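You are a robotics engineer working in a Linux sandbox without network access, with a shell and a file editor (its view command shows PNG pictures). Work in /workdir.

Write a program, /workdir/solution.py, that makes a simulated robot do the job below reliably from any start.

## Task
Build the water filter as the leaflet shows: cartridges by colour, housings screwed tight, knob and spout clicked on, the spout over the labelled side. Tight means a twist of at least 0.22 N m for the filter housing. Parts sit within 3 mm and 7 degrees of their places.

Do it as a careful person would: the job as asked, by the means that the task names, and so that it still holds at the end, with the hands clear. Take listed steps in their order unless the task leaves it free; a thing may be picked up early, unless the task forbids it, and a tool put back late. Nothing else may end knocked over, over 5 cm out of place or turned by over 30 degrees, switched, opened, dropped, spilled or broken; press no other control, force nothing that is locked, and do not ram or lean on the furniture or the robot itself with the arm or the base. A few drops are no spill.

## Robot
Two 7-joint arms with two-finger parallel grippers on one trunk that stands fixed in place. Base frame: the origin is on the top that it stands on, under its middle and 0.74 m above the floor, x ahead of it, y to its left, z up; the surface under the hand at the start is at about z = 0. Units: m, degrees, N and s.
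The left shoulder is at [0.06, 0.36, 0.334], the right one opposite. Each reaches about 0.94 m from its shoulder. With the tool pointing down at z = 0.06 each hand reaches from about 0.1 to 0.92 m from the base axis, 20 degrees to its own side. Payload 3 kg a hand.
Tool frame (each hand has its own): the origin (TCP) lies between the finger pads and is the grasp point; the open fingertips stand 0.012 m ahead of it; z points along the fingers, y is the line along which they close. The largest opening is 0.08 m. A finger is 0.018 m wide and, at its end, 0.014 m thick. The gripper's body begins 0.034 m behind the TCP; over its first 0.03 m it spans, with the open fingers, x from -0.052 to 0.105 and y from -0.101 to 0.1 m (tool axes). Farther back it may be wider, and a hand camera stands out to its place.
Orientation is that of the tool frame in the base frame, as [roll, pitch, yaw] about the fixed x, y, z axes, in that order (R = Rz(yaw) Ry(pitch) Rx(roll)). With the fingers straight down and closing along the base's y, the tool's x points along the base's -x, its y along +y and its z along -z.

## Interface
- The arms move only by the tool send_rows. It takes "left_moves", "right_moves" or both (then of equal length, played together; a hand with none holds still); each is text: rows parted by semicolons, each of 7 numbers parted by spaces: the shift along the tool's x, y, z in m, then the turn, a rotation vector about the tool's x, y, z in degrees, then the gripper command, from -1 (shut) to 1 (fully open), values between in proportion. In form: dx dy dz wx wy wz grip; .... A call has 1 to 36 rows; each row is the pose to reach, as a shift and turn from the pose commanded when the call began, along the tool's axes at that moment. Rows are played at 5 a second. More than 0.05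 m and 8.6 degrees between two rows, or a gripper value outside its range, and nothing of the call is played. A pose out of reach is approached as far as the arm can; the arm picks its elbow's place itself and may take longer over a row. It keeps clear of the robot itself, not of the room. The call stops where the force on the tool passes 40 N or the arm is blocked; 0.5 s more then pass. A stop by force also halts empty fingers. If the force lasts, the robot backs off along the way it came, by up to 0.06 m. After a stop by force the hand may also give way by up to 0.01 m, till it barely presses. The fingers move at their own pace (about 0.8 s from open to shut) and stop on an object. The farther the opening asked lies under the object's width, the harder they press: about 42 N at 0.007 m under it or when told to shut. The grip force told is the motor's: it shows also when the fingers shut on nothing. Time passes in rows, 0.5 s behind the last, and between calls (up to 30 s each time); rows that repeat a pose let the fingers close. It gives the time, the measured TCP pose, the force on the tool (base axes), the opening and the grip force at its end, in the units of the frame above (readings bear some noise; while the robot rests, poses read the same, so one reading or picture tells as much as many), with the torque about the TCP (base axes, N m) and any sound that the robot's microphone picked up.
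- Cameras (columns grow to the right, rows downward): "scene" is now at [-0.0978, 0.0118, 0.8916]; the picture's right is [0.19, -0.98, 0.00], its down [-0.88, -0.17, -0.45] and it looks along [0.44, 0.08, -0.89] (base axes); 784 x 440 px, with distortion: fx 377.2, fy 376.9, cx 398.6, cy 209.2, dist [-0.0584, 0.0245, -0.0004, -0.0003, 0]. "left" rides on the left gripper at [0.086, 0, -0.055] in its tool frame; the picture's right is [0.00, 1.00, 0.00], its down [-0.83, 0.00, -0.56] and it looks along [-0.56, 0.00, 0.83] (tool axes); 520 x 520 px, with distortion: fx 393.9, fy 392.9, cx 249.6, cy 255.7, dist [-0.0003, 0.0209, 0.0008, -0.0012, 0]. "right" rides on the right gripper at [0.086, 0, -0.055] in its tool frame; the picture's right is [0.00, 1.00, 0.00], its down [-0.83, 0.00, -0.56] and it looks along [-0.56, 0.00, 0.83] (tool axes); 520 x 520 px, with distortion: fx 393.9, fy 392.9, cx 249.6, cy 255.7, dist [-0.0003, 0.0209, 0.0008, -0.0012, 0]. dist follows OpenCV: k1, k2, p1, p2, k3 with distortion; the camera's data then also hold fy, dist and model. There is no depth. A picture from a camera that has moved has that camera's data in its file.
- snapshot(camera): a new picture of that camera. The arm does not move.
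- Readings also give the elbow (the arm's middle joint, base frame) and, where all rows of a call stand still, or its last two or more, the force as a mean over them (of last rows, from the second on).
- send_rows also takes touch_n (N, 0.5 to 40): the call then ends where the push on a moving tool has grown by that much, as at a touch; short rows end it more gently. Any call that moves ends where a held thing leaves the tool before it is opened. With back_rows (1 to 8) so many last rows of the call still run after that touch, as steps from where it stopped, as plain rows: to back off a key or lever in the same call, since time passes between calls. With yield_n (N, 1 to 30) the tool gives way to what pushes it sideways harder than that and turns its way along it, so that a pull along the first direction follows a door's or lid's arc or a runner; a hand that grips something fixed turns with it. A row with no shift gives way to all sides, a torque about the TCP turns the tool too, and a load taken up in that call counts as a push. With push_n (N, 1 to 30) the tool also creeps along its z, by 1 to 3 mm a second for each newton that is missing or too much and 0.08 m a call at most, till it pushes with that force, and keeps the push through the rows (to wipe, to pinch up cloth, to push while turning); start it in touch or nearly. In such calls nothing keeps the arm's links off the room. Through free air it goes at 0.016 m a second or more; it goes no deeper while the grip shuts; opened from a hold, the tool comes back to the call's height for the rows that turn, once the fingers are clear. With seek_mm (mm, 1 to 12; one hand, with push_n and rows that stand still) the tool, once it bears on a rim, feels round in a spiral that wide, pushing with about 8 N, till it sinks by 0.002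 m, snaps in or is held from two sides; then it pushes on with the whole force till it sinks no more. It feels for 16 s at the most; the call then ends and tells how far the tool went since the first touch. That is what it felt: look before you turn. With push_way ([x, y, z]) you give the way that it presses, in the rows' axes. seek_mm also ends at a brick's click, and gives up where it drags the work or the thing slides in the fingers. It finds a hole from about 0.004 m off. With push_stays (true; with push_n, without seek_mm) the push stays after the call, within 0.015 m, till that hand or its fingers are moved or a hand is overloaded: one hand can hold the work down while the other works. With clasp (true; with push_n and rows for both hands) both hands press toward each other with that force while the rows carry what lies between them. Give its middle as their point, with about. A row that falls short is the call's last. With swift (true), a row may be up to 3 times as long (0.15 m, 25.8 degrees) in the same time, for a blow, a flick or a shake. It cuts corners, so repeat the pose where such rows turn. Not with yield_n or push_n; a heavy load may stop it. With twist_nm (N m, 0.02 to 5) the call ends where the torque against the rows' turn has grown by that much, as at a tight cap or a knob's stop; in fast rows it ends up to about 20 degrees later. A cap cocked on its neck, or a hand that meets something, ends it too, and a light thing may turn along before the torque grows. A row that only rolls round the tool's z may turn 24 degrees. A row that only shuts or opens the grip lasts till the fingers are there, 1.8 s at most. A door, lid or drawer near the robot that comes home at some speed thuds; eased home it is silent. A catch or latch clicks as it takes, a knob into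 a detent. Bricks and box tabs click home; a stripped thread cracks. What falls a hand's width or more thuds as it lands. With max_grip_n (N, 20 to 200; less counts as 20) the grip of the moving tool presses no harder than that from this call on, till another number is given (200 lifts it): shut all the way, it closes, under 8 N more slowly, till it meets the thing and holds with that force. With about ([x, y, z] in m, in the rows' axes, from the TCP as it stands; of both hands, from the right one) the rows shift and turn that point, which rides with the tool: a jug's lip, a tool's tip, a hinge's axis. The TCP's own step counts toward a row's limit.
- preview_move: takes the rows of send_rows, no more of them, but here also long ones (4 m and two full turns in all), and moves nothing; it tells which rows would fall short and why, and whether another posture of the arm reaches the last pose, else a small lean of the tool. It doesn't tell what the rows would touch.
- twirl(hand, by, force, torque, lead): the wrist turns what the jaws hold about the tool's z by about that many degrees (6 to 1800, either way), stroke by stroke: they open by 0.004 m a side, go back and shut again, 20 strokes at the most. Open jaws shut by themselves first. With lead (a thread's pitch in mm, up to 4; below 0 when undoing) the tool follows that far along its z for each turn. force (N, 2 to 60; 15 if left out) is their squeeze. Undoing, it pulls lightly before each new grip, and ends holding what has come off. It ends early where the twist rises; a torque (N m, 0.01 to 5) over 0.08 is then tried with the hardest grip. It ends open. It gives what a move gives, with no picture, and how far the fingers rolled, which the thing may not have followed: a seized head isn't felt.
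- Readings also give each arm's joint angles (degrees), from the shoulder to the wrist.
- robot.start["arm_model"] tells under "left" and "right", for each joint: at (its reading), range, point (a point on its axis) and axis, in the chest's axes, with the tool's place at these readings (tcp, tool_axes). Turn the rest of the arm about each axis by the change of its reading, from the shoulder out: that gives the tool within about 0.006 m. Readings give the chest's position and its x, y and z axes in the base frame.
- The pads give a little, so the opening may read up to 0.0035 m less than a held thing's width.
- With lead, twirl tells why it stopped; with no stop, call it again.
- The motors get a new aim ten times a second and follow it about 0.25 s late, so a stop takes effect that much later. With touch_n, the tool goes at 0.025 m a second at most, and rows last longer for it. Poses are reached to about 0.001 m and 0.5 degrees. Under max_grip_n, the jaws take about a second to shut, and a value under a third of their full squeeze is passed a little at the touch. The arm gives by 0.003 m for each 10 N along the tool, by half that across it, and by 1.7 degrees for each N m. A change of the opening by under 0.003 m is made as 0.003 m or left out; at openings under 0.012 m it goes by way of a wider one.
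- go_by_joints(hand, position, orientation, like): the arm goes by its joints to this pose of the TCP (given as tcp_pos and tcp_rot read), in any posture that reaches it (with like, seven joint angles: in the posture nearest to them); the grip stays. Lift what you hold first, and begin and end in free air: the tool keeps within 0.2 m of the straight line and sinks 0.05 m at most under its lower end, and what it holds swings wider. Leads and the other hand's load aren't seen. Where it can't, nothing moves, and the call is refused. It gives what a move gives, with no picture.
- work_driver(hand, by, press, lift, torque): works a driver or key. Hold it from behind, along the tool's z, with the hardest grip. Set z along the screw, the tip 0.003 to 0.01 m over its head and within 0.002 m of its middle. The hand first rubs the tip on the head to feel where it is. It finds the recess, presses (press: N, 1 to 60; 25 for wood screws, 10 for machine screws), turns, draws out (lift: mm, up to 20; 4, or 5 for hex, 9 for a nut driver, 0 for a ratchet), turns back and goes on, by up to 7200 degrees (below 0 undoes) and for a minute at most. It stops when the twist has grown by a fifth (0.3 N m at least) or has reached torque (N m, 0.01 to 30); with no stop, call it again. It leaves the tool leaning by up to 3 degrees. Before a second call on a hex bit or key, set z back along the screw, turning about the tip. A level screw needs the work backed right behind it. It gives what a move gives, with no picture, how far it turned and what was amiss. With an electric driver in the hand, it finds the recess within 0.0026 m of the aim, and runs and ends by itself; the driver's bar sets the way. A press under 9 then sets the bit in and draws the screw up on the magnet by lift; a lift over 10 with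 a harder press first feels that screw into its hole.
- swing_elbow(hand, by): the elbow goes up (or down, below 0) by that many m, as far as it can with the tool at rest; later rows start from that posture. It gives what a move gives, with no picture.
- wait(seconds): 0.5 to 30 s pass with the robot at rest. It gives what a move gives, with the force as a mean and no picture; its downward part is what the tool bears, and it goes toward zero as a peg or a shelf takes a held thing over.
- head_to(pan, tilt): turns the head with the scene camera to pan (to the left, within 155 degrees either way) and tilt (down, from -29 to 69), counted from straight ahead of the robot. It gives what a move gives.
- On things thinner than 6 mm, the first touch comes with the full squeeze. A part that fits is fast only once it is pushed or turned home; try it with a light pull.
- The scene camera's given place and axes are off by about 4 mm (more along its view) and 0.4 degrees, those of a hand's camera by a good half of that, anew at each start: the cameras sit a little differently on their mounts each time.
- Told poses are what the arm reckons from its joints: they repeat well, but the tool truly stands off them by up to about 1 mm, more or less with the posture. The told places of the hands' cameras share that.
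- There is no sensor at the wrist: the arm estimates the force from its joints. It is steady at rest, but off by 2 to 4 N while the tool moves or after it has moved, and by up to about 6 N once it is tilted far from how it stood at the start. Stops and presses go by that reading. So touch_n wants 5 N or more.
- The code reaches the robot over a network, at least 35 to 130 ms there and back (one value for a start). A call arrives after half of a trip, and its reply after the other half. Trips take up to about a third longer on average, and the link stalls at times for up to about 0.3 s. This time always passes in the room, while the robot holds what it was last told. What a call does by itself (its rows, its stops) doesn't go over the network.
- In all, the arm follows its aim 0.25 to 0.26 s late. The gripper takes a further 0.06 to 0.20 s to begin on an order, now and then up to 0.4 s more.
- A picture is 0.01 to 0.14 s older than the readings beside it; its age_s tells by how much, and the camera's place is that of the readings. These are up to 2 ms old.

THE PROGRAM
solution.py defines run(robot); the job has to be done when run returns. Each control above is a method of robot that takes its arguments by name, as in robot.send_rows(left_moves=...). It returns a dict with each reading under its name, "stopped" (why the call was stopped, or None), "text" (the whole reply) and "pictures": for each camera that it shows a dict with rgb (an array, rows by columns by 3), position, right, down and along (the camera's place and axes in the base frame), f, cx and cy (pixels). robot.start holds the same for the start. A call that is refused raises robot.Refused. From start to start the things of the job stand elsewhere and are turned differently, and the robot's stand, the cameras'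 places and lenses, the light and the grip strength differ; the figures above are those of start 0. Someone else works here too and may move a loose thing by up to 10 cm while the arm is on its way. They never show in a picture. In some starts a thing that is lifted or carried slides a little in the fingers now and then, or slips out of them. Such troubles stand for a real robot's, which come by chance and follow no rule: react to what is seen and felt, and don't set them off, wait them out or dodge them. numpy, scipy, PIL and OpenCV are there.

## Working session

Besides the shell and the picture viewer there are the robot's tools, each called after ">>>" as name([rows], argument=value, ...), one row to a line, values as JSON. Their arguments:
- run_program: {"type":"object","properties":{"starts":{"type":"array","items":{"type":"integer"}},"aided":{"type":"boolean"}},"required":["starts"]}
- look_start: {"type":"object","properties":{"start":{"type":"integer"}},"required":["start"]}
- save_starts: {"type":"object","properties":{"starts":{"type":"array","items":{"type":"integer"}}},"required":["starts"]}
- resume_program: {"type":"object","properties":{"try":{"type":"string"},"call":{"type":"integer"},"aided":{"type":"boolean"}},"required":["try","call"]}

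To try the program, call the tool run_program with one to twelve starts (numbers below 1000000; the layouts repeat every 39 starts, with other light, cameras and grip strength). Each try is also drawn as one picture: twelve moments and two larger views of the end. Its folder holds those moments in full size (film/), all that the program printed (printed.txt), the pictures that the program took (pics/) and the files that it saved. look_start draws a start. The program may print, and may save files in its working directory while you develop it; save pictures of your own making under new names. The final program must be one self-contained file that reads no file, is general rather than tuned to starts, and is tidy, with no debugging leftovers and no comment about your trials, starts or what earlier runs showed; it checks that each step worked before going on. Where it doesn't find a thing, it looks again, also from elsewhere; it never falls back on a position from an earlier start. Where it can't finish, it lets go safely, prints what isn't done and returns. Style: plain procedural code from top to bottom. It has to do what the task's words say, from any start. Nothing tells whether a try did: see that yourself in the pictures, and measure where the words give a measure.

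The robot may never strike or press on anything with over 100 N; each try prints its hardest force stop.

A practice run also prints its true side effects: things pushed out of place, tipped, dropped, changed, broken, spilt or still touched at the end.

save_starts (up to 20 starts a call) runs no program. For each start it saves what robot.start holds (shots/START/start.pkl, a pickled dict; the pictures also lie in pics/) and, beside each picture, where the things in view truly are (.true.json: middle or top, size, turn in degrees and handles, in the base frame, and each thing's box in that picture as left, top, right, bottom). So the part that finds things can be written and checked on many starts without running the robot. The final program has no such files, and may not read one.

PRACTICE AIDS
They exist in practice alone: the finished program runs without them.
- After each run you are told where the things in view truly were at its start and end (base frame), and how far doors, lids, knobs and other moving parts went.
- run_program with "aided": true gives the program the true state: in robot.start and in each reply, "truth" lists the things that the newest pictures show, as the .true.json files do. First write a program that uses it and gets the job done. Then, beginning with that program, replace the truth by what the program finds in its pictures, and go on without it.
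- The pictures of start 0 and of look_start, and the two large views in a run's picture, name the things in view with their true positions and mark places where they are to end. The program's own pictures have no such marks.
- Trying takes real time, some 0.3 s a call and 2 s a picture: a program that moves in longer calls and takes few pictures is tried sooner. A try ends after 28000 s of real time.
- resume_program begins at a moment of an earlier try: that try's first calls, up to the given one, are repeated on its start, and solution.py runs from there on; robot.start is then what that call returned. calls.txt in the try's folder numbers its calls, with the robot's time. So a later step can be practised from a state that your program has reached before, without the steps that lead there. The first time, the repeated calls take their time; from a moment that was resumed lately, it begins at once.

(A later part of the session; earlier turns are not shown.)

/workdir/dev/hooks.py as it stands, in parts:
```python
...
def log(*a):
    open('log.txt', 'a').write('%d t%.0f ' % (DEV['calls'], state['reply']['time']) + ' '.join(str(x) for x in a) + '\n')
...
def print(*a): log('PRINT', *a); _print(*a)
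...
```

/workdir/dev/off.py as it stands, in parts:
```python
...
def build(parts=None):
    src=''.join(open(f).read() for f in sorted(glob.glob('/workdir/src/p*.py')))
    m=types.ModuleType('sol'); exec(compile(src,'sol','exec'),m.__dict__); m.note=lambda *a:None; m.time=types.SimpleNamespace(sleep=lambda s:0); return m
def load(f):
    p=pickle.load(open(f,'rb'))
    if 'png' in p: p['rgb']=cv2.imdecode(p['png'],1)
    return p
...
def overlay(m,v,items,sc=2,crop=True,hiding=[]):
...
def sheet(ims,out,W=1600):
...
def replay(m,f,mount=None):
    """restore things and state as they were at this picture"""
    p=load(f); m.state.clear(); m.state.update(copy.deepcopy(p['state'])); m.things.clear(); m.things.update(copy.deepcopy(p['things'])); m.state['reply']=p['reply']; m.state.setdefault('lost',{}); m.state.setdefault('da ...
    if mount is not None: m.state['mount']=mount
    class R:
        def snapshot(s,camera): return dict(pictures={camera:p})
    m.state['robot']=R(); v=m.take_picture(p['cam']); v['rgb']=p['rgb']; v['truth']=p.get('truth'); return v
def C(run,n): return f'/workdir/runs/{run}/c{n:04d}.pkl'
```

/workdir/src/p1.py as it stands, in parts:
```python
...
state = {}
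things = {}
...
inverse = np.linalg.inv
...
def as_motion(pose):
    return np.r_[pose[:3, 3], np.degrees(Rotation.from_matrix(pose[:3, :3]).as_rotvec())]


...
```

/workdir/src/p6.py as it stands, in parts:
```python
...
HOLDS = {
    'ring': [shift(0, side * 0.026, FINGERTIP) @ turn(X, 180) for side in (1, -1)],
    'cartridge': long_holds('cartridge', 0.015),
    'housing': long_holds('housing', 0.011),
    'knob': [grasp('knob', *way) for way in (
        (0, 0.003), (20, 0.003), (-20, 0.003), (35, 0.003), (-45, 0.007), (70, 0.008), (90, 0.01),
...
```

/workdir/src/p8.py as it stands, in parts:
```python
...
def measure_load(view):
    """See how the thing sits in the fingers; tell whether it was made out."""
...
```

View /workdir/dev/o.png

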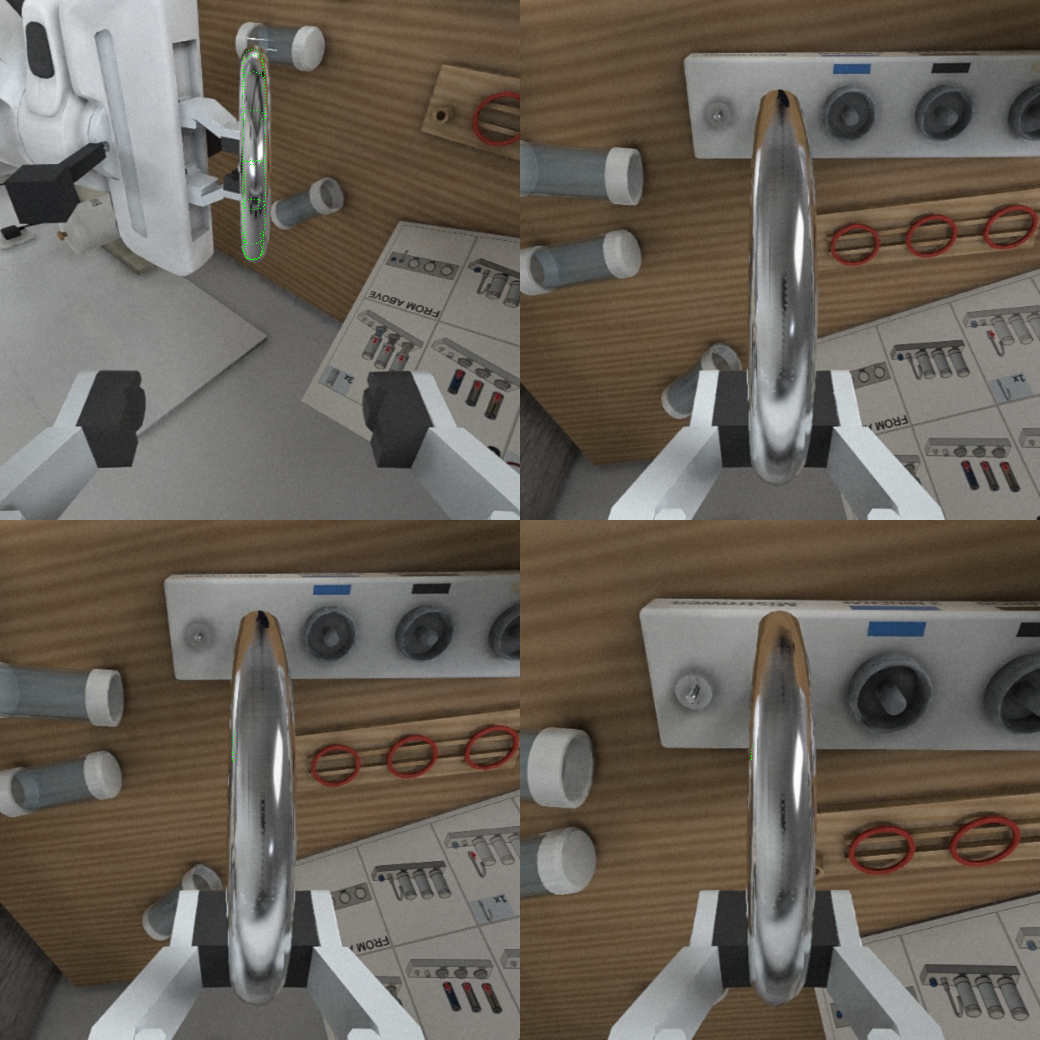

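```bash
cd /workdir && grep -n -A24 "^def measure_load" src_bak5/p8.py; grep -n -A14 "^def spout_holds" src_bak5/p6.py; grep -h "SITE.*spout" runs/0[23]*_start*/log.txt | awk '{print $9,$10}' | sort | uniq -c | sort -rn | head; grep -h " hold spout" runs/02*_start*/log.txt runs/030*/log.txt | cut -c1-130 | tail -40
```

```text
106:def measure_load(view):
107-    """See how the thing sits in the fingers; tell whether it was made out."""
108-    load = state['load']
109-    name, tool = load['name'], tool_pose(load['hand'])
110-    kind = kind_of(name)
111-    pose, pivot, hiding = tool @ load['hold'], tool @ shift(z=0.005), solids_of(all_but(name))
112-    if kind == 'spout' and load['hold'][Z, Z] > -0.87:
113-        return True
114-    if kind == 'spout':
115-        fits = [fit([view], 'collar', pivot @ turn(Y, angle) @ inverse(pivot) @ pose, pivot,
116-                    [0, 0.0005, 0, 0.5, 0.7, 0], hiding) for angle in (0, *np.arange(-19, 20, 2))]
117-    else:
118-        fits = [fit([view], kind, pose, pivot, [0.002 * more, 0.0005, 0.002 * more,
119-                                                4 if kind == 'ring' else 0.5, 2 * more, 0.5], hiding)
120-                for more in (1, 3)]
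121-    pose, _, share = max(fits, key=lambda found: found[2] + 0.08 * (found is fits[0]))
122-    note('hold', name, pose, share, fits)
123-    if share > 0.33:
124-        load['hold'], things[name]['pose'] = inverse(tool) @ pose, pose
125-    return share > 0.33
126-
127-
128-def tool_goal(site, pose):
129-    """Where the tool has to go to give the load this pose, as it now sits in the fingers."""
130-    return pose @ site['grip'] @ site['hold'] @ inverse(state['load']['hold'])
     76 0 [
     14 90 [
      9 0 h0
      7 -90 [
      6 0 h1
      4 -60 [
      2 90 h7
      2 90 daring
      2 165 h68
      2 120 [
503 t835 hold spout 0.38 0.38 err[-1.7 -5.2 -1.2] yaw -100.2/-9.0 tilt 2.1/4 change [ 0.2 -0.   0.   0.  -2.  -0.1]
519 t894 hold spout 0.48 0.43 err[8.7 5.0 -1.7] yaw 49.4/141.0 tilt 1.1/10 change [ 0.1 -1.9  0.  -0.3 -1.1  0.3]
576 t1025 hold spout 0.38 0.41 err[6.3 0.3 -2.3] yaw 108.8/-153.0 tilt 1.9/2 change [-3.2  1.4  5.3 -0.1 -1.8  0.7]
632 t1148 hold spout 0.25 0.29 err[-4.3 2.1 1.9] yaw -115.3/-21.0 tilt 1.3/23 change [ 0.1  0.6 -1.7 -0.   1.1 -0.7]
598 t1065 hold spout 0.47 0.47 err[1.0 0.4 -1.1] yaw -178.5/-89.0 tilt 0.5/1 change [-0.   0.1  0.   0.   0.5 -0. ]
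601 t1069 hold spout 0.47 0.42 err[0.5 -0.6 -0.9] yaw -178.1/-88.0 tilt 0.6/1 change [-0.   0.9  0.  -0.   0.3 -0.1]
500 t802 hold spout 0.58 0.58 err[0.6 0.1 -2.2] yaw 163.2/-108.0 tilt 0.3/1 change [ 0.  -0.6  0.   0.5 -0.1  0.2]
503 t806 hold spout 0.44 0.45 err[1.7 0.7 -2.5] yaw 163.5/-107.0 tilt 0.5/0 change [ 0.  -1.1  0.  -0.4 -0.   0.3]
495 t804 hold spout 0.59 0.59 err[0.3 0.8 -2.7] yaw 178.9/-89.0 tilt 0.7/2 change [-0.   1.2  0.  -0.4  0.4 -0.3]
498 t808 hold spout 0.53 0.53 err[0.2 1.1 -2.2] yaw 178.2/-90.0 tilt 0.3/2 change [ 0.  -0.2  0.  -0.  -0.2 -0.1]
350 t721 hold spout 0.58 0.30 err[1.6 -0.3 -1.3] yaw -157.7/-68.0 tilt 1.5/0 change [-0.1  0.2  0.  -0.3  1.5 -0. ]
353 t725 hold spout 0.56 0.28 err[1.3 -0.3 -1.1] yaw -158.2/-68.0 tilt 0.4/2 change [ 0.   0.   0.  -0.2 -0.1 -0. ]
482 t1018 hold spout 0.54 0.29 err[-1.7 -0.4 0.4] yaw 5.3/97.0 tilt 0.8/0 change [ 0.   0.4  0.  -0.8 -0.1  0. ]
485 t1022 hold spout 0.54 0.27 err[-1.5 0.0 0.3] yaw 4.7/96.0 tilt 0.3/0 change [ 0.  -0.2  0.   0.3 -0.2  0. ]
430 t852 hold spout 0.53 0.35 err[1.6 0.3 -0.0] yaw 145.7/-122.0 tilt 0.7/1 change [-0.   0.2  0.  -0.3  0.5  0. ]
433 t857 hold spout 0.54 0.21 err[2.3 0.8 -0.3] yaw 145.2/-123.0 tilt 0.4/1 change [-0.  -0.   0.   0.   0.5  0. ]
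270 t591 hold spout 0.56 0.60 err[1.5 0.1 -0.6] yaw 164.1/-106.0 tilt 0.6/0 change [-0.  -0.3  0.   0.6  0.6  0. ]
273 t596 hold spout 0.55 0.34 err[2.0 0.2 -1.1] yaw 164.1/-106.0 tilt 0.2/1 change [-0.  -0.1  0.   0.2  0.1 -0. ]
187 t365 hold spout 0.56 0.27 err[-0.3 0.1 -1.6] yaw 165.7/-106.0 tilt 2.0/1 change [-0.2 -0.5  0.   1.   1.8 -0. ]
190 t369 hold spout 0.55 0.23 err[0.2 0.3 -2.0] yaw 165.4/-107.0 tilt 0.1/2 change [ 0.  -0.1  0.   0.1 -0.   0. ]
643 t1105 hold spout 0.74 0.32 err[-2.2 -0.2 -1.9] yaw -39.3/51.0 tilt 0.8/1 change [-0.  -0.3  0.   0.6  0.4 -0. ]
646 t1109 hold spout 0.78 0.26 err[-1.7 0.3 -2.3] yaw -39.4/51.0 tilt 0.0/1 change [-0.  -0.   0.  -0.1  0.   0. ]
522 t874 hold spout 0.65 0.28 err[1.2 1.6 -1.4] yaw -167.7/-76.0 tilt 0.7/1 change [ 0.   0.4  0.  -0.7 -0.1 -0. ]
525 t878 hold spout 0.59 0.29 err[1.4 1.8 -1.5] yaw -168.1/-77.0 tilt 0.5/1 change [ 0.   0.1  0.  -0.1 -0.3  0. ]
585 t1027 hold spout 0.76 0.29 err[-0.5 1.1 -1.4] yaw 179.5/-88.0 tilt 0.7/1 change [ 0.   0.3  0.  -0.6 -0.5  0. ]
588 t1032 hold spout 0.61 0.24 err[-0.1 1.4 -1.0] yaw 178.5/-89.0 tilt 0.3/1 change [-0.   0.   0.   0.   0.2 -0. ]
463 t722 hold spout 0.67 0.31 err[-1.6 1.9 -1.3] yaw 15.2/101.0 tilt 1.7/2 change [ 0.1 -0.7  0.   1.3 -1.4 -0. ]
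466 t726 hold spout 0.78 0.16 err[-0.9 2.0 -1.6] yaw 15.1/101.0 tilt 0.2/1 change [ 0.  -0.   0.   0.1 -0.2  0. ]
476 t805 hold spout 0.67 0.26 err[2.5 -0.4 -1.3] yaw -178.2/-89.0 tilt 0.4/1 change [ 0.  -0.1  0.   0.2 -0.3  0. ]
479 t810 hold spout 0.60 0.26 err[3.5 -0.6 -0.6] yaw -178.6/-89.0 tilt 0.5/2 change [-0.  -0.2  0.   0.4  0.1  0. ]
535 t850 hold spout 0.66 0.31 err[0.3 1.3 -1.5] yaw -46.2/43.0 tilt 0.6/1 change [ 0.   0.1  0.  -0.  -0.5 -0. ]
538 t854 hold spout 0.66 0.29 err[-0.6 1.6 -1.1] yaw -45.9/43.0 tilt 0.2/0 change [-0.   0.1  0.   0.   0.  -0. ]
447 t696 hold spout 0.66 0.32 err[1.7 -0.4 -0.3] yaw -159.7/-70.0 tilt 0.9/1 change [ 0.1  0.3  0.  -0.3 -1.1 -0. ]
450 t700 hold spout 0.53 0.32 err[2.2 -0.5 -0.4] yaw -159.9/-70.0 tilt 0.1/2 change [-0.  -0.   0.   0.1  0.  -0. ]
453 t710 hold spout 0.63 0.27 err[0.8 -0.8 -2.8] yaw -176.1/-87.0 tilt 0.8/1 change [-0.1 -0.2  0.   0.3  0.6  0. ]
456 t714 hold spout 0.53 0.22 err[0.7 -0.7 -2.8] yaw -176.0/-87.0 tilt 0.2/2 change [-0.   0.   0.  -0.   0.1 -0. ]
635 t1135 hold spout 0.69 0.35 err[-2.1 1.4 -0.8] yaw -12.1/77.0 tilt 1.3/1 change [ 0.1 -0.   0.   0.1 -1.4  0. ]
638 t1140 hold spout 0.64 0.28 err[-1.7 1.5 0.1] yaw -11.8/78.0 tilt 0.5/2 change [-0.1 -0.   0.   0.1  0.6 -0. ]
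548 t940 hold spout 0.66 0.23 err[3.3 -0.1 -0.1] yaw -171.5/-82.0 tilt 0.4/1 change [ 0.  -0.   0.   0.2 -0.4 -0. ]
551 t944 hold spout 0.62 0.25 err[3.0 0.3 -1.0] yaw -171.8/-82.0 tilt 0.3/1 change [ 0.   0.1  0.  -0.2 -0.2  0. ]
```

```bash
cd /workdir && grep -n -A8 "'spout':" src_bak5/p6.py | head -40; cat dev/t15.py; cat dev/t20.py; cat dev/ed.py
```

```text
28:    'spout': [*[turn(Z, yaw) @ turn(Y, 180) @ shift(-0.003, 0, -0.138) for yaw in (0, 180)],
29-              *[turn(Z, yaw) @ shift(z=0.0065) @ turn(Y, 90) @ turn(Z, side) @ inverse(frame)
30-                for yaw in (0, 180) for frame in ALONG_SPOUT for side in (90, -90)]],
31-}
32:OPENING = {'nothing': 0, 'ring': 0.014, 'cartridge': 0.053, 'housing': 0.071, 'knob': 0.042, 'spout': 0.028}
33-SKINS = {kind: skin(SOLIDS[kind], 0.016) for kind in HOLDS}
34-FINGER_SKINS = {kind: skin(fingers(opening), 0.01).clip(None, [1, 1, 0.009 if kind == 'spout' else 0.011])
35-                for kind, opening in OPENING.items()}
36-BODY_SKIN = skin(GRIPPER_BODY, 0.016)
37-SAFE_HEIGHT = 0.215
38-NO_SITE = {'cost': np.inf}
39-
40-
--
222:    if kind == 'spout':
223-        ways = [shift(z=0.009) @ turn(X, side) @ shift(z=-0.08) for side in (90, -90)] + [np.eye(4)]
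224-        return turn(Z, np.arange(0, 360, 45))[:, None] @ ways
225-    return np.eye(4)[None] if upright else turn(Z, np.arange(0, 360, 90)) @ lying(kind)[0]
226-
227-
228-def resting_site(hand, name, hold, place, upright):
229-    """A site in free room on the table, upright only where a hand can take the thing on from there."""
230-    kind = things[name]['kind']
import os,sys,time,json; sys.path.insert(0,'dev')
from off import *
m=build(); S,turn=m.shift,m.turn
def truth(s):
    T=[]
    for c in ('scene','left','right'):
        for t in json.load(open(f'shots/{s}/pics/000_{c}.true.json'))['things']:
            if not any(u['name']==t['name'] and u['centre']==t['centre'] for u in T): T.append(t)
    return T
def setup(s,flip):
    reset(m); m.state['whim']=0; m.state['daring']=int(os.environ.get('DARE',0)); st=pickle.load(open(f'shots/{s}/start.pkl','rb')); v=view(m,dict(st['pictures']['scene'],reply=st),'scene'); m.hide(v,v['robot'])
    m.state['table']=m.table_limits([v]); n={}; Y=json.load(open('dev/yaws.json'))[str(s)]
    add=lambda name,kind,T,on=None: m.things.__setitem__(name,dict(kind=kind,pose=T,on=on))
    for t in truth(s):
        N=t['name']; P=S(*t['centre'][:2])
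        def num(k): n[k]=n.get(k,0)+1; return f'{k} {n[k]}'
        if 'leaflet' in N: add('leaflet','leaflet',P@turn(2,t['yaw']+90))
        elif 'filter base' in N: add('base','base',P@turn(2,t['yaw']))
        elif 'ribbed parts board' in N: add('board','board',P@turn(2,t['yaw'])); add('spout','spout',P@turn(2,t['yaw'])@m.HOLDERS['board']@turn(1,3),'board')
        elif 'sealing ring' in N: add(num('ring'),'ring',P@S(z=0.02),'board')
        elif 'cartridge' in N: add({'sed':'beige','car':'black','min':'blue'}[N[:3]]+' cartridge','cartridge',P)
        elif 'valve knob' in N: add('knob','knob',P)
        elif 'filter housing' in N: add(num('housing'),'housing',P@turn(2,t['yaw']+flip+Y.pop(0))@m.lying('housing')[0] if t['tilt']>45 else P)
    m.state['reply']={h+'_joint angles':m.OVERHEAD.copy() for h in m.HANDS}
legs=[]
def travel(h,q):
    o=m.OTHER[h]
    P=m.parked(o,m.tool_at(h,q)[:3,3])
    if abs(m.joints(o)-P).max()>5:
        legs.append(len(m.route(o,P))); m.state['reply'][o+'_joint angles']=P
    legs.append(len(m.route(h,q))); m.state['reply'][h+'_joint angles']=q
def lean(hold): return round(np.degrees(np.arctan2(hold[0,2],-hold[2,2])))
def job(names,place):
    out=''
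    for k in range(3):
        s=m.picking_site(names,place)
        if s['cost']==np.inf: print('[NO PICK]',end=' '); name=names[0]; break
        name,h,hold=s['name'],s['hand'],s['hold']; names=[name]; out+=h[0]+(str(lean(hold)) if lean(hold) else '')+'A'*bool(s['aside'].any())
        travel(h,s['above']); m.state['load']=dict(hand=h,name=name,hold=hold); m.things[name]['on']=None
        s=m.fitting_site(h,name,place,hold)
        if s['cost']<np.inf: travel(h,s['above']); out+='(%.1f)'%s['cost']; break
        s=m.resting_site(h,name,hold,place,True)
        if s['cost']==np.inf: s=m.resting_site(h,name,hold,place,False)
        travel(h,s['above']); m.things[name]['pose']=s['pose']; m.state['load']=None; out+='>' if m.tilt_of(s['pose'])<1 else '_'
    m.state['load']=None; m.things[name].update(pose=m.things['base']['pose']@place,on='base')
    if 'housing' in name:
        s=m.screwing_site(name)
        if s['cost']==np.inf: out+='[NO SCREW]'
        else: travel(s['hand'],s['above']); out+='*'+s['hand'][0]+'%d'%(s['back']+s['ahead'])+('T' if lean(s['hold']) else '')
    print(out,end=' ')
if __name__=='__main__':
  for s in map(int,sys.argv[2:]):
    setup(s,int(sys.argv[1])); t0=time.time(); print(s,end=': '); legs.clear()
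    free=lambda k:sorted([n for n,t in m.things.items() if t['kind']==k and t['on']!='base'],key=lambda n:m.tilt_of(m.things[n]['pose']))
    try:
        for x in m.NECKS: job(free('ring'),S(x,0,0.036))
        print('|',end=' ')
        for x,c in zip(m.NECKS,m.COLOURS): job([c+' cartridge'],S(x,0,0.037))
        print('|',end=' ')
        for x in m.NECKS: job(free('housing'),S(x,0,0.042))
        print('|',end=' ')
        job(['knob'],S(m.STEM,0,0.045)); job(['spout'],S(m.SOCKET,0,0.042)@turn(2,-90))
    except m.Trouble as e: print('TROUBLE',e,end='')
    print('legs',len(legs),sum(legs),'t',round(time.time()-t0),flush=True)
"""Monte-Carlo of settled spout drops: t20.py n first"""
import sys; sys.path.insert(0,'dev')
from t15 import *
from scipy.optimize import minimize
PL=S(m.SOCKET,0,.042)@turn(2,-90)
LINE=np.vstack([m.grid(0,0,np.arange(0.004,0.125,0.008)),(m.ARCH@turn(1,np.arange(0,181,15))@[-0.035,0,0,1])[:,:3],[[.07,0,.114]]]); RAD=np.where((LINE[:,2]>.019)&(LINE[:,2]<.044),.009,.005); COM=np.array([.015,0,.095])
def case(i):
    R=np.random.default_rng(i); setup(i%39,0); B=m.things['base']['pose']
    order=[(f'ring {j+1}',S(m.NECKS[j],0,.037)) for j in range(3)]+[(c+' cartridge',S(x,0,.037)) for c,x in zip(m.COLOURS,m.NECKS)]+[(f'housing {j+1}',S(m.NECKS[j],0,.042)) for j in range(3)]+[('knob',S(m.STEM,0,.045))]
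    for n,p in order: m.things[n].update(pose=B@p,on='base')
    a=m.things['spout']['pose'][:3,3]; b=(B@PL)[:3,3]
    solids=m.solids_of(m.all_but('spout'))+m.STAND+[m.rod(0.06,(0,0.3),0.06,y) for y in (-.36,.36)]+[m.block((-1,2),(-2,2),(-1,0))]
    gaps=lambda P: m.distance(m.apply(P,LINE),solids,0.03)-RAD
    while True:
        yaw=R.uniform(0,360); c=a+(b-a)*R.choice([0,0,R.random(),1])+R.normal(0,0.025,3)+0.06*turn(2,yaw)[:3,0]
        T=turn(2,yaw)@turn(1,90)@turn(2,R.choice([90,-90]))@S(*-COM); z=0.09
        if gaps(S(c[0],c[1],z)@T).min()>0: break
    while gaps(S(c[0],c[1],z)@T).min()>0: z-=0.002
    f=lambda x: S(c[0]+x[3]/100,c[1]+x[4]/100,z+x[0]/100)@turn(0,x[1]*8)@turn(1,x[2]*8)@T
    x=minimize(lambda x: x[0]+0.1*(x[3]**2+x[4]**2)+3e5*(gaps(f(x)).clip(None,0)**2).sum(),np.zeros(5),method='BFGS').x
    P=S(z=0.0007)@f(x); m.things['spout'].update(pose=P,on=None); m.state['lost']['spout']=P[:2,3]
def draw(name):
    im=np.full((330,420,3),255,np.uint8); px=lambda p:np.c_[210-p[:,1]*450,320-p[:,0]*450].astype(int)
    for o,t in m.things.items():
        for q in px(m.skin(m.solids_of([o]),0.006)): cv2.circle(im,tuple(map(int,q)),1,(0,0,255) if o==name else (200,200,200) if o=='leaflet' else (0,150,200) if t['kind'] in('board','base') else (90,90,90),-1)
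    for y in (-.36,.36): cv2.circle(im,tuple(map(int,px(np.array([[0.06,y]]))[0])),27,(0,0,0),1)
    cv2.circle(im,(210,320),22,(0,0,0),1); return im
def chain():
    out=''; n='spout'
    for k in range(5):
        for m.state['daring'] in (0,1):
            s=m.picking_site([n],PL)
            if s is not m.NO_SITE: break
        else: return False,out+'!'
        h,hold=s['hand'],s['hold']; j=[x is hold for x in m.HOLDS[n]].index(True)-2; out+=f"{h[0]}{'D'*m.state['daring']}{'A'*bool(s['aside'].any())}[l{j//40} f{j%40//4} {j%4//2}]"
        s=m.first_site(m.resting_site(h,n,hold,PL,u) for u in (True,False))
        if s is m.NO_SITE: return False,out+'?'
        if 'top' in s: return True,out+'P%.1f'%s['cost']
        m.things[n]['pose']=s['pose']; out+='_'
    return False,out
if __name__=='__main__':
    ims=[]; N=int(sys.argv[1])
    for i in (range(int(sys.argv[2]),int(sys.argv[2])+N) if N else map(int,sys.argv[2:])):
        case(i); im=draw('spout'); z=m.middle_of('spout')[2]; t0=time.time(); ok,out=chain(); print(i,'OK ' if ok else 'BAD','z%.3f'%z,out,round(time.time()-t0),flush=True)
        if not ok: cv2.putText(im,f'{i} {out} {z:.3f}',(5,15),0,.5,(0,0,0)); ims.append(im)
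    if ims: sheet(ims[:16],f'/tmp/spout{sys.argv[2]}.png',1680)
def sub(f,a,b,n=1):
    f='/workdir/src/'+f+'.py'; s=open(f).read(); assert s.count(a)>=1,(f,a); open(f,'w').write(s.replace(a,b) if n==0 else s.replace(a,b,n))
def cut(f,a,b,new):
    f='/workdir/src/'+f+'.py'; s=open(f).read(); i=s.index(a); j=s.index(b,i) if b else len(s); open(f,'w').write(s[:i]+new+s[j:])
```

```bash
cd /workdir && cat > dev/t23.py <<'E'
import sys; sys.path.insert(0,'/workdir/dev')
from off import *
import re
m=build()
for f in sorted(glob.glob('/workdir/runs/0[23]*/log.txt')):
    L=[l for l in open(f) if ' hold spout' in l]
    for l in L[:1]:
        n=int(l.split()[0]); run=f.split('/')[-2]
        try: p=pickle.load(open(C(run,n),'rb'))
        except Exception as e: continue
        h=p['state']['load']['hold']
        print(run,n,'XX %.1f ZZ %.1f'%(h[0,0],h[2,2]),l[:60].strip())
E
python3 dev/t23.py
```

```text
022_start47 472 XX -1.0 ZZ -1.0 472 t784 hold spout 0.46 0.61 err[3.8 -4.7 -14.1] yaw -40.2/
022_start49 503 XX -1.0 ZZ -1.0 503 t816 hold spout 0.58 0.57 err[-1.2 -1.1 -5.3] yaw 179.3/
026_start55 446 XX -1.0 ZZ -1.0 446 t714 hold spout 0.54 0.54 err[-0.7 -0.1 -3.1] yaw -174.4
026_start56 451 XX -1.0 ZZ -1.0 451 t752 hold spout 0.51 0.52 err[0.1 -1.8 -1.6] yaw 15.6/10
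026_start57 486 XX -1.0 ZZ -1.0 486 t775 hold spout 0.38 0.40 err[-4.1 1.3 -0.8] yaw -0.7/88
026_start59 455 XX -1.0 ZZ -1.0 455 t736 hold spout 0.60 0.60 err[-0.1 0.4 -2.7] yaw 166.2/-
026_start61 499 XX -1.0 ZZ -1.0 499 t811 hold spout 0.56 0.55 err[-1.0 1.6 -2.6] yaw -4.6/85
026_start62 440 XX -1.0 ZZ -1.0 440 t725 hold spout 0.57 0.57 err[-0.4 1.3 -2.6] yaw 14.1/10
026_start63 464 XX -1.0 ZZ -1.0 464 t742 hold spout 0.58 0.58 err[1.2 0.3 -1.1] yaw 170.0/-9
026_start64 598 XX -1.0 ZZ -1.0 598 t1065 hold spout 0.47 0.47 err[1.0 0.4 -1.1] yaw -178.5/
026_start65 500 XX -1.0 ZZ -1.0 500 t802 hold spout 0.58 0.58 err[0.6 0.1 -2.2] yaw 163.2/-1
026_start66 495 XX -1.0 ZZ -1.0 495 t804 hold spout 0.59 0.59 err[0.3 0.8 -2.7] yaw 178.9/-8
028_start81 350 XX -1.0 ZZ -1.0 350 t721 hold spout 0.58 0.30 err[1.6 -0.3 -1.3] yaw -157.7/
028_start82 482 XX -1.0 ZZ -1.0 482 t1018 hold spout 0.54 0.29 err[-1.7 -0.4 0.4] yaw 5.3/97
028_start84 430 XX -1.0 ZZ -1.0 430 t852 hold spout 0.53 0.35 err[1.6 0.3 -0.0] yaw 145.7/-1
029_start91 270 XX -1.0 ZZ -1.0 270 t591 hold spout 0.56 0.60 err[1.5 0.1 -0.6] yaw 164.1/-1
029_start93 187 XX -1.0 ZZ -1.0 187 t365 hold spout 0.56 0.27 err[-0.3 0.1 -1.6] yaw 165.7/-
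030_start106 643 XX -1.0 ZZ -1.0 643 t1105 hold spout 0.74 0.32 err[-2.2 -0.2 -1.9] yaw -39.3
030_start107 522 XX -1.0 ZZ -1.0 522 t874 hold spout 0.65 0.28 err[1.2 1.6 -1.4] yaw -167.7/-
030_start108 585 XX -1.0 ZZ -1.0 585 t1027 hold spout 0.76 0.29 err[-0.5 1.1 -1.4] yaw 179.5/
030_start109 463 XX -1.0 ZZ -1.0 463 t722 hold spout 0.67 0.31 err[-1.6 1.9 -1.3] yaw 15.2/10
030_start110 476 XX -1.0 ZZ -1.0 476 t805 hold spout 0.67 0.26 err[2.5 -0.4 -1.3] yaw -178.2/
030_start111 535 XX -1.0 ZZ -1.0 535 t850 hold spout 0.66 0.31 err[0.3 1.3 -1.5] yaw -46.2/43
030_start112 447 XX -1.0 ZZ -1.0 447 t696 hold spout 0.66 0.32 err[1.7 -0.4 -0.3] yaw -159.7/
030_start113 453 XX -1.0 ZZ -1.0 453 t710 hold spout 0.63 0.27 err[0.8 -0.8 -2.8] yaw -176.1/
030_start114 635 XX -1.0 ZZ -1.0 635 t1135 hold spout 0.69 0.35 err[-2.1 1.4 -0.8] yaw -12.1/
030_start115 548 XX -1.0 ZZ -1.0 548 t940 hold spout 0.66 0.23 err[3.3 -0.1 -0.1] yaw -171.5/
032_start202 582 XX -1.0 ZZ -1.0 582 t1000 hold spout 0.63 0.43 err[4.0 -0.7 0.4] yaw 168.2/-
032_start203 502 XX -1.0 ZZ -1.0 502 t792 hold spout 0.73 0.35 err[-1.3 2.1 -0.6] yaw -40.3/5
032_start208 566 XX -1.0 ZZ -1.0 566 t916 hold spout 0.70 0.42 err[1.4 1.3 -1.2] yaw 164.5/-1
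037_start1 83 XX -0.0 ZZ 0.4 83 t173 hold spout 0.47 0.47 err[0.3 0.4 0.3] yaw -179.1/-87
037_start4 112 XX -0.0 ZZ 0.0 112 t255 hold spout 0.48 0.48 err[-0.3 1.3 0.1] yaw 1.6/90.0
037_start7 115 XX 0.0 ZZ 0.5 115 t250 hold spout 0.51 0.51 err[0.2 0.1 0.6] yaw -179.7/-9
```

```bash
cd /workdir && cat > dev/t22.py <<'E'
import sys; sys.path.insert(0,'/workdir/dev')
from off import *
m=build(); ims=[]
for run,n in (('037_start4',120),('037_start4',123),('037_start4',139),('037_start4',142),('037_start1',147),('030_start110',479)):
    v=replay(m,C(run,n)); m.note=lambda *a: print(a[0],[round(f[2],2) for f in a[4]]) if a[0]=='hold' else None
    m.measure_load(v); T=m.things['spout']['pose']
    ims.append(overlay(m,v,[('collar',T)],sc=5,crop=True))
    print(m.as_motion(m.state['load']['hold']@m.inverse(m.HOLDS['spout'][0])))
sheet(ims,'/workdir/dev/o.png',1000)
E
python3 dev/t22.py
```

```text
hold [0.5, 0.39, 0.4, 0.4, 0.32, 0.42, 0.36, 0.37, 0.4, 0.35, 0.36, 0.51, 0.54, 0.51, 0.24, 0.28, 0.2, 0.11, 0.07, 0.11, 0.16]
[-0.0002 -0.0001  0.      0.0795  2.0715  0.    ]
hold [0.53, 0.24, 0.26, 0.3, 0.31, 0.29, 0.24, 0.3, 0.24, 0.55, 0.55, 0.53, 0.3, 0.28, 0.29, 0.29, 0.19, 0.18, 0.19, 0.33, 0.31]
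[-0.0002 -0.      0.     -0.1644  1.7994 -0.0042]
hold [0.59, 0.36, 0.4, 0.35, 0.38, 0.39, 0.39, 0.34, 0.39, 0.4, 0.37, 0.61, 0.6, 0.6, 0.19, 0.27, 0.27, 0.16, 0.11, 0.11, 0.11]
[-0.0004 -0.0001  0.     -0.0024  4.1675  0.0017]
hold [0.6, 0.32, 0.24, 0.28, 0.28, 0.3, 0.31, 0.3, 0.23, 0.27, 0.59, 0.6, 0.34, 0.3, 0.28, 0.26, 0.23, 0.24, 0.19, 0.29, 0.21]
[-0.0004 -0.0001  0.     -0.066   4.3157 -0.0006]
hold [0.63, 0.32, 0.3, 0.22, 0.28, 0.25, 0.28, 0.35, 0.23, 0.6, 0.6, 0.64, 0.36, 0.26, 0.3, 0.29, 0.31, 0.29, 0.28, 0.29, 0.21]
[-0.      0.0002  0.     -0.517   0.1123 -0.0012]
hold [0.6, 0.26, 0.26, 0.28, 0.33, 0.31, 0.23, 0.32, 0.33, 0.3, 0.6, 0.59, 0.3, 0.3, 0.31, 0.24, 0.27, 0.25, 0.24, 0.19, 0.22]
[ 0.     -0.0003 -0.      0.6266 -0.2879 -0.0013]
```

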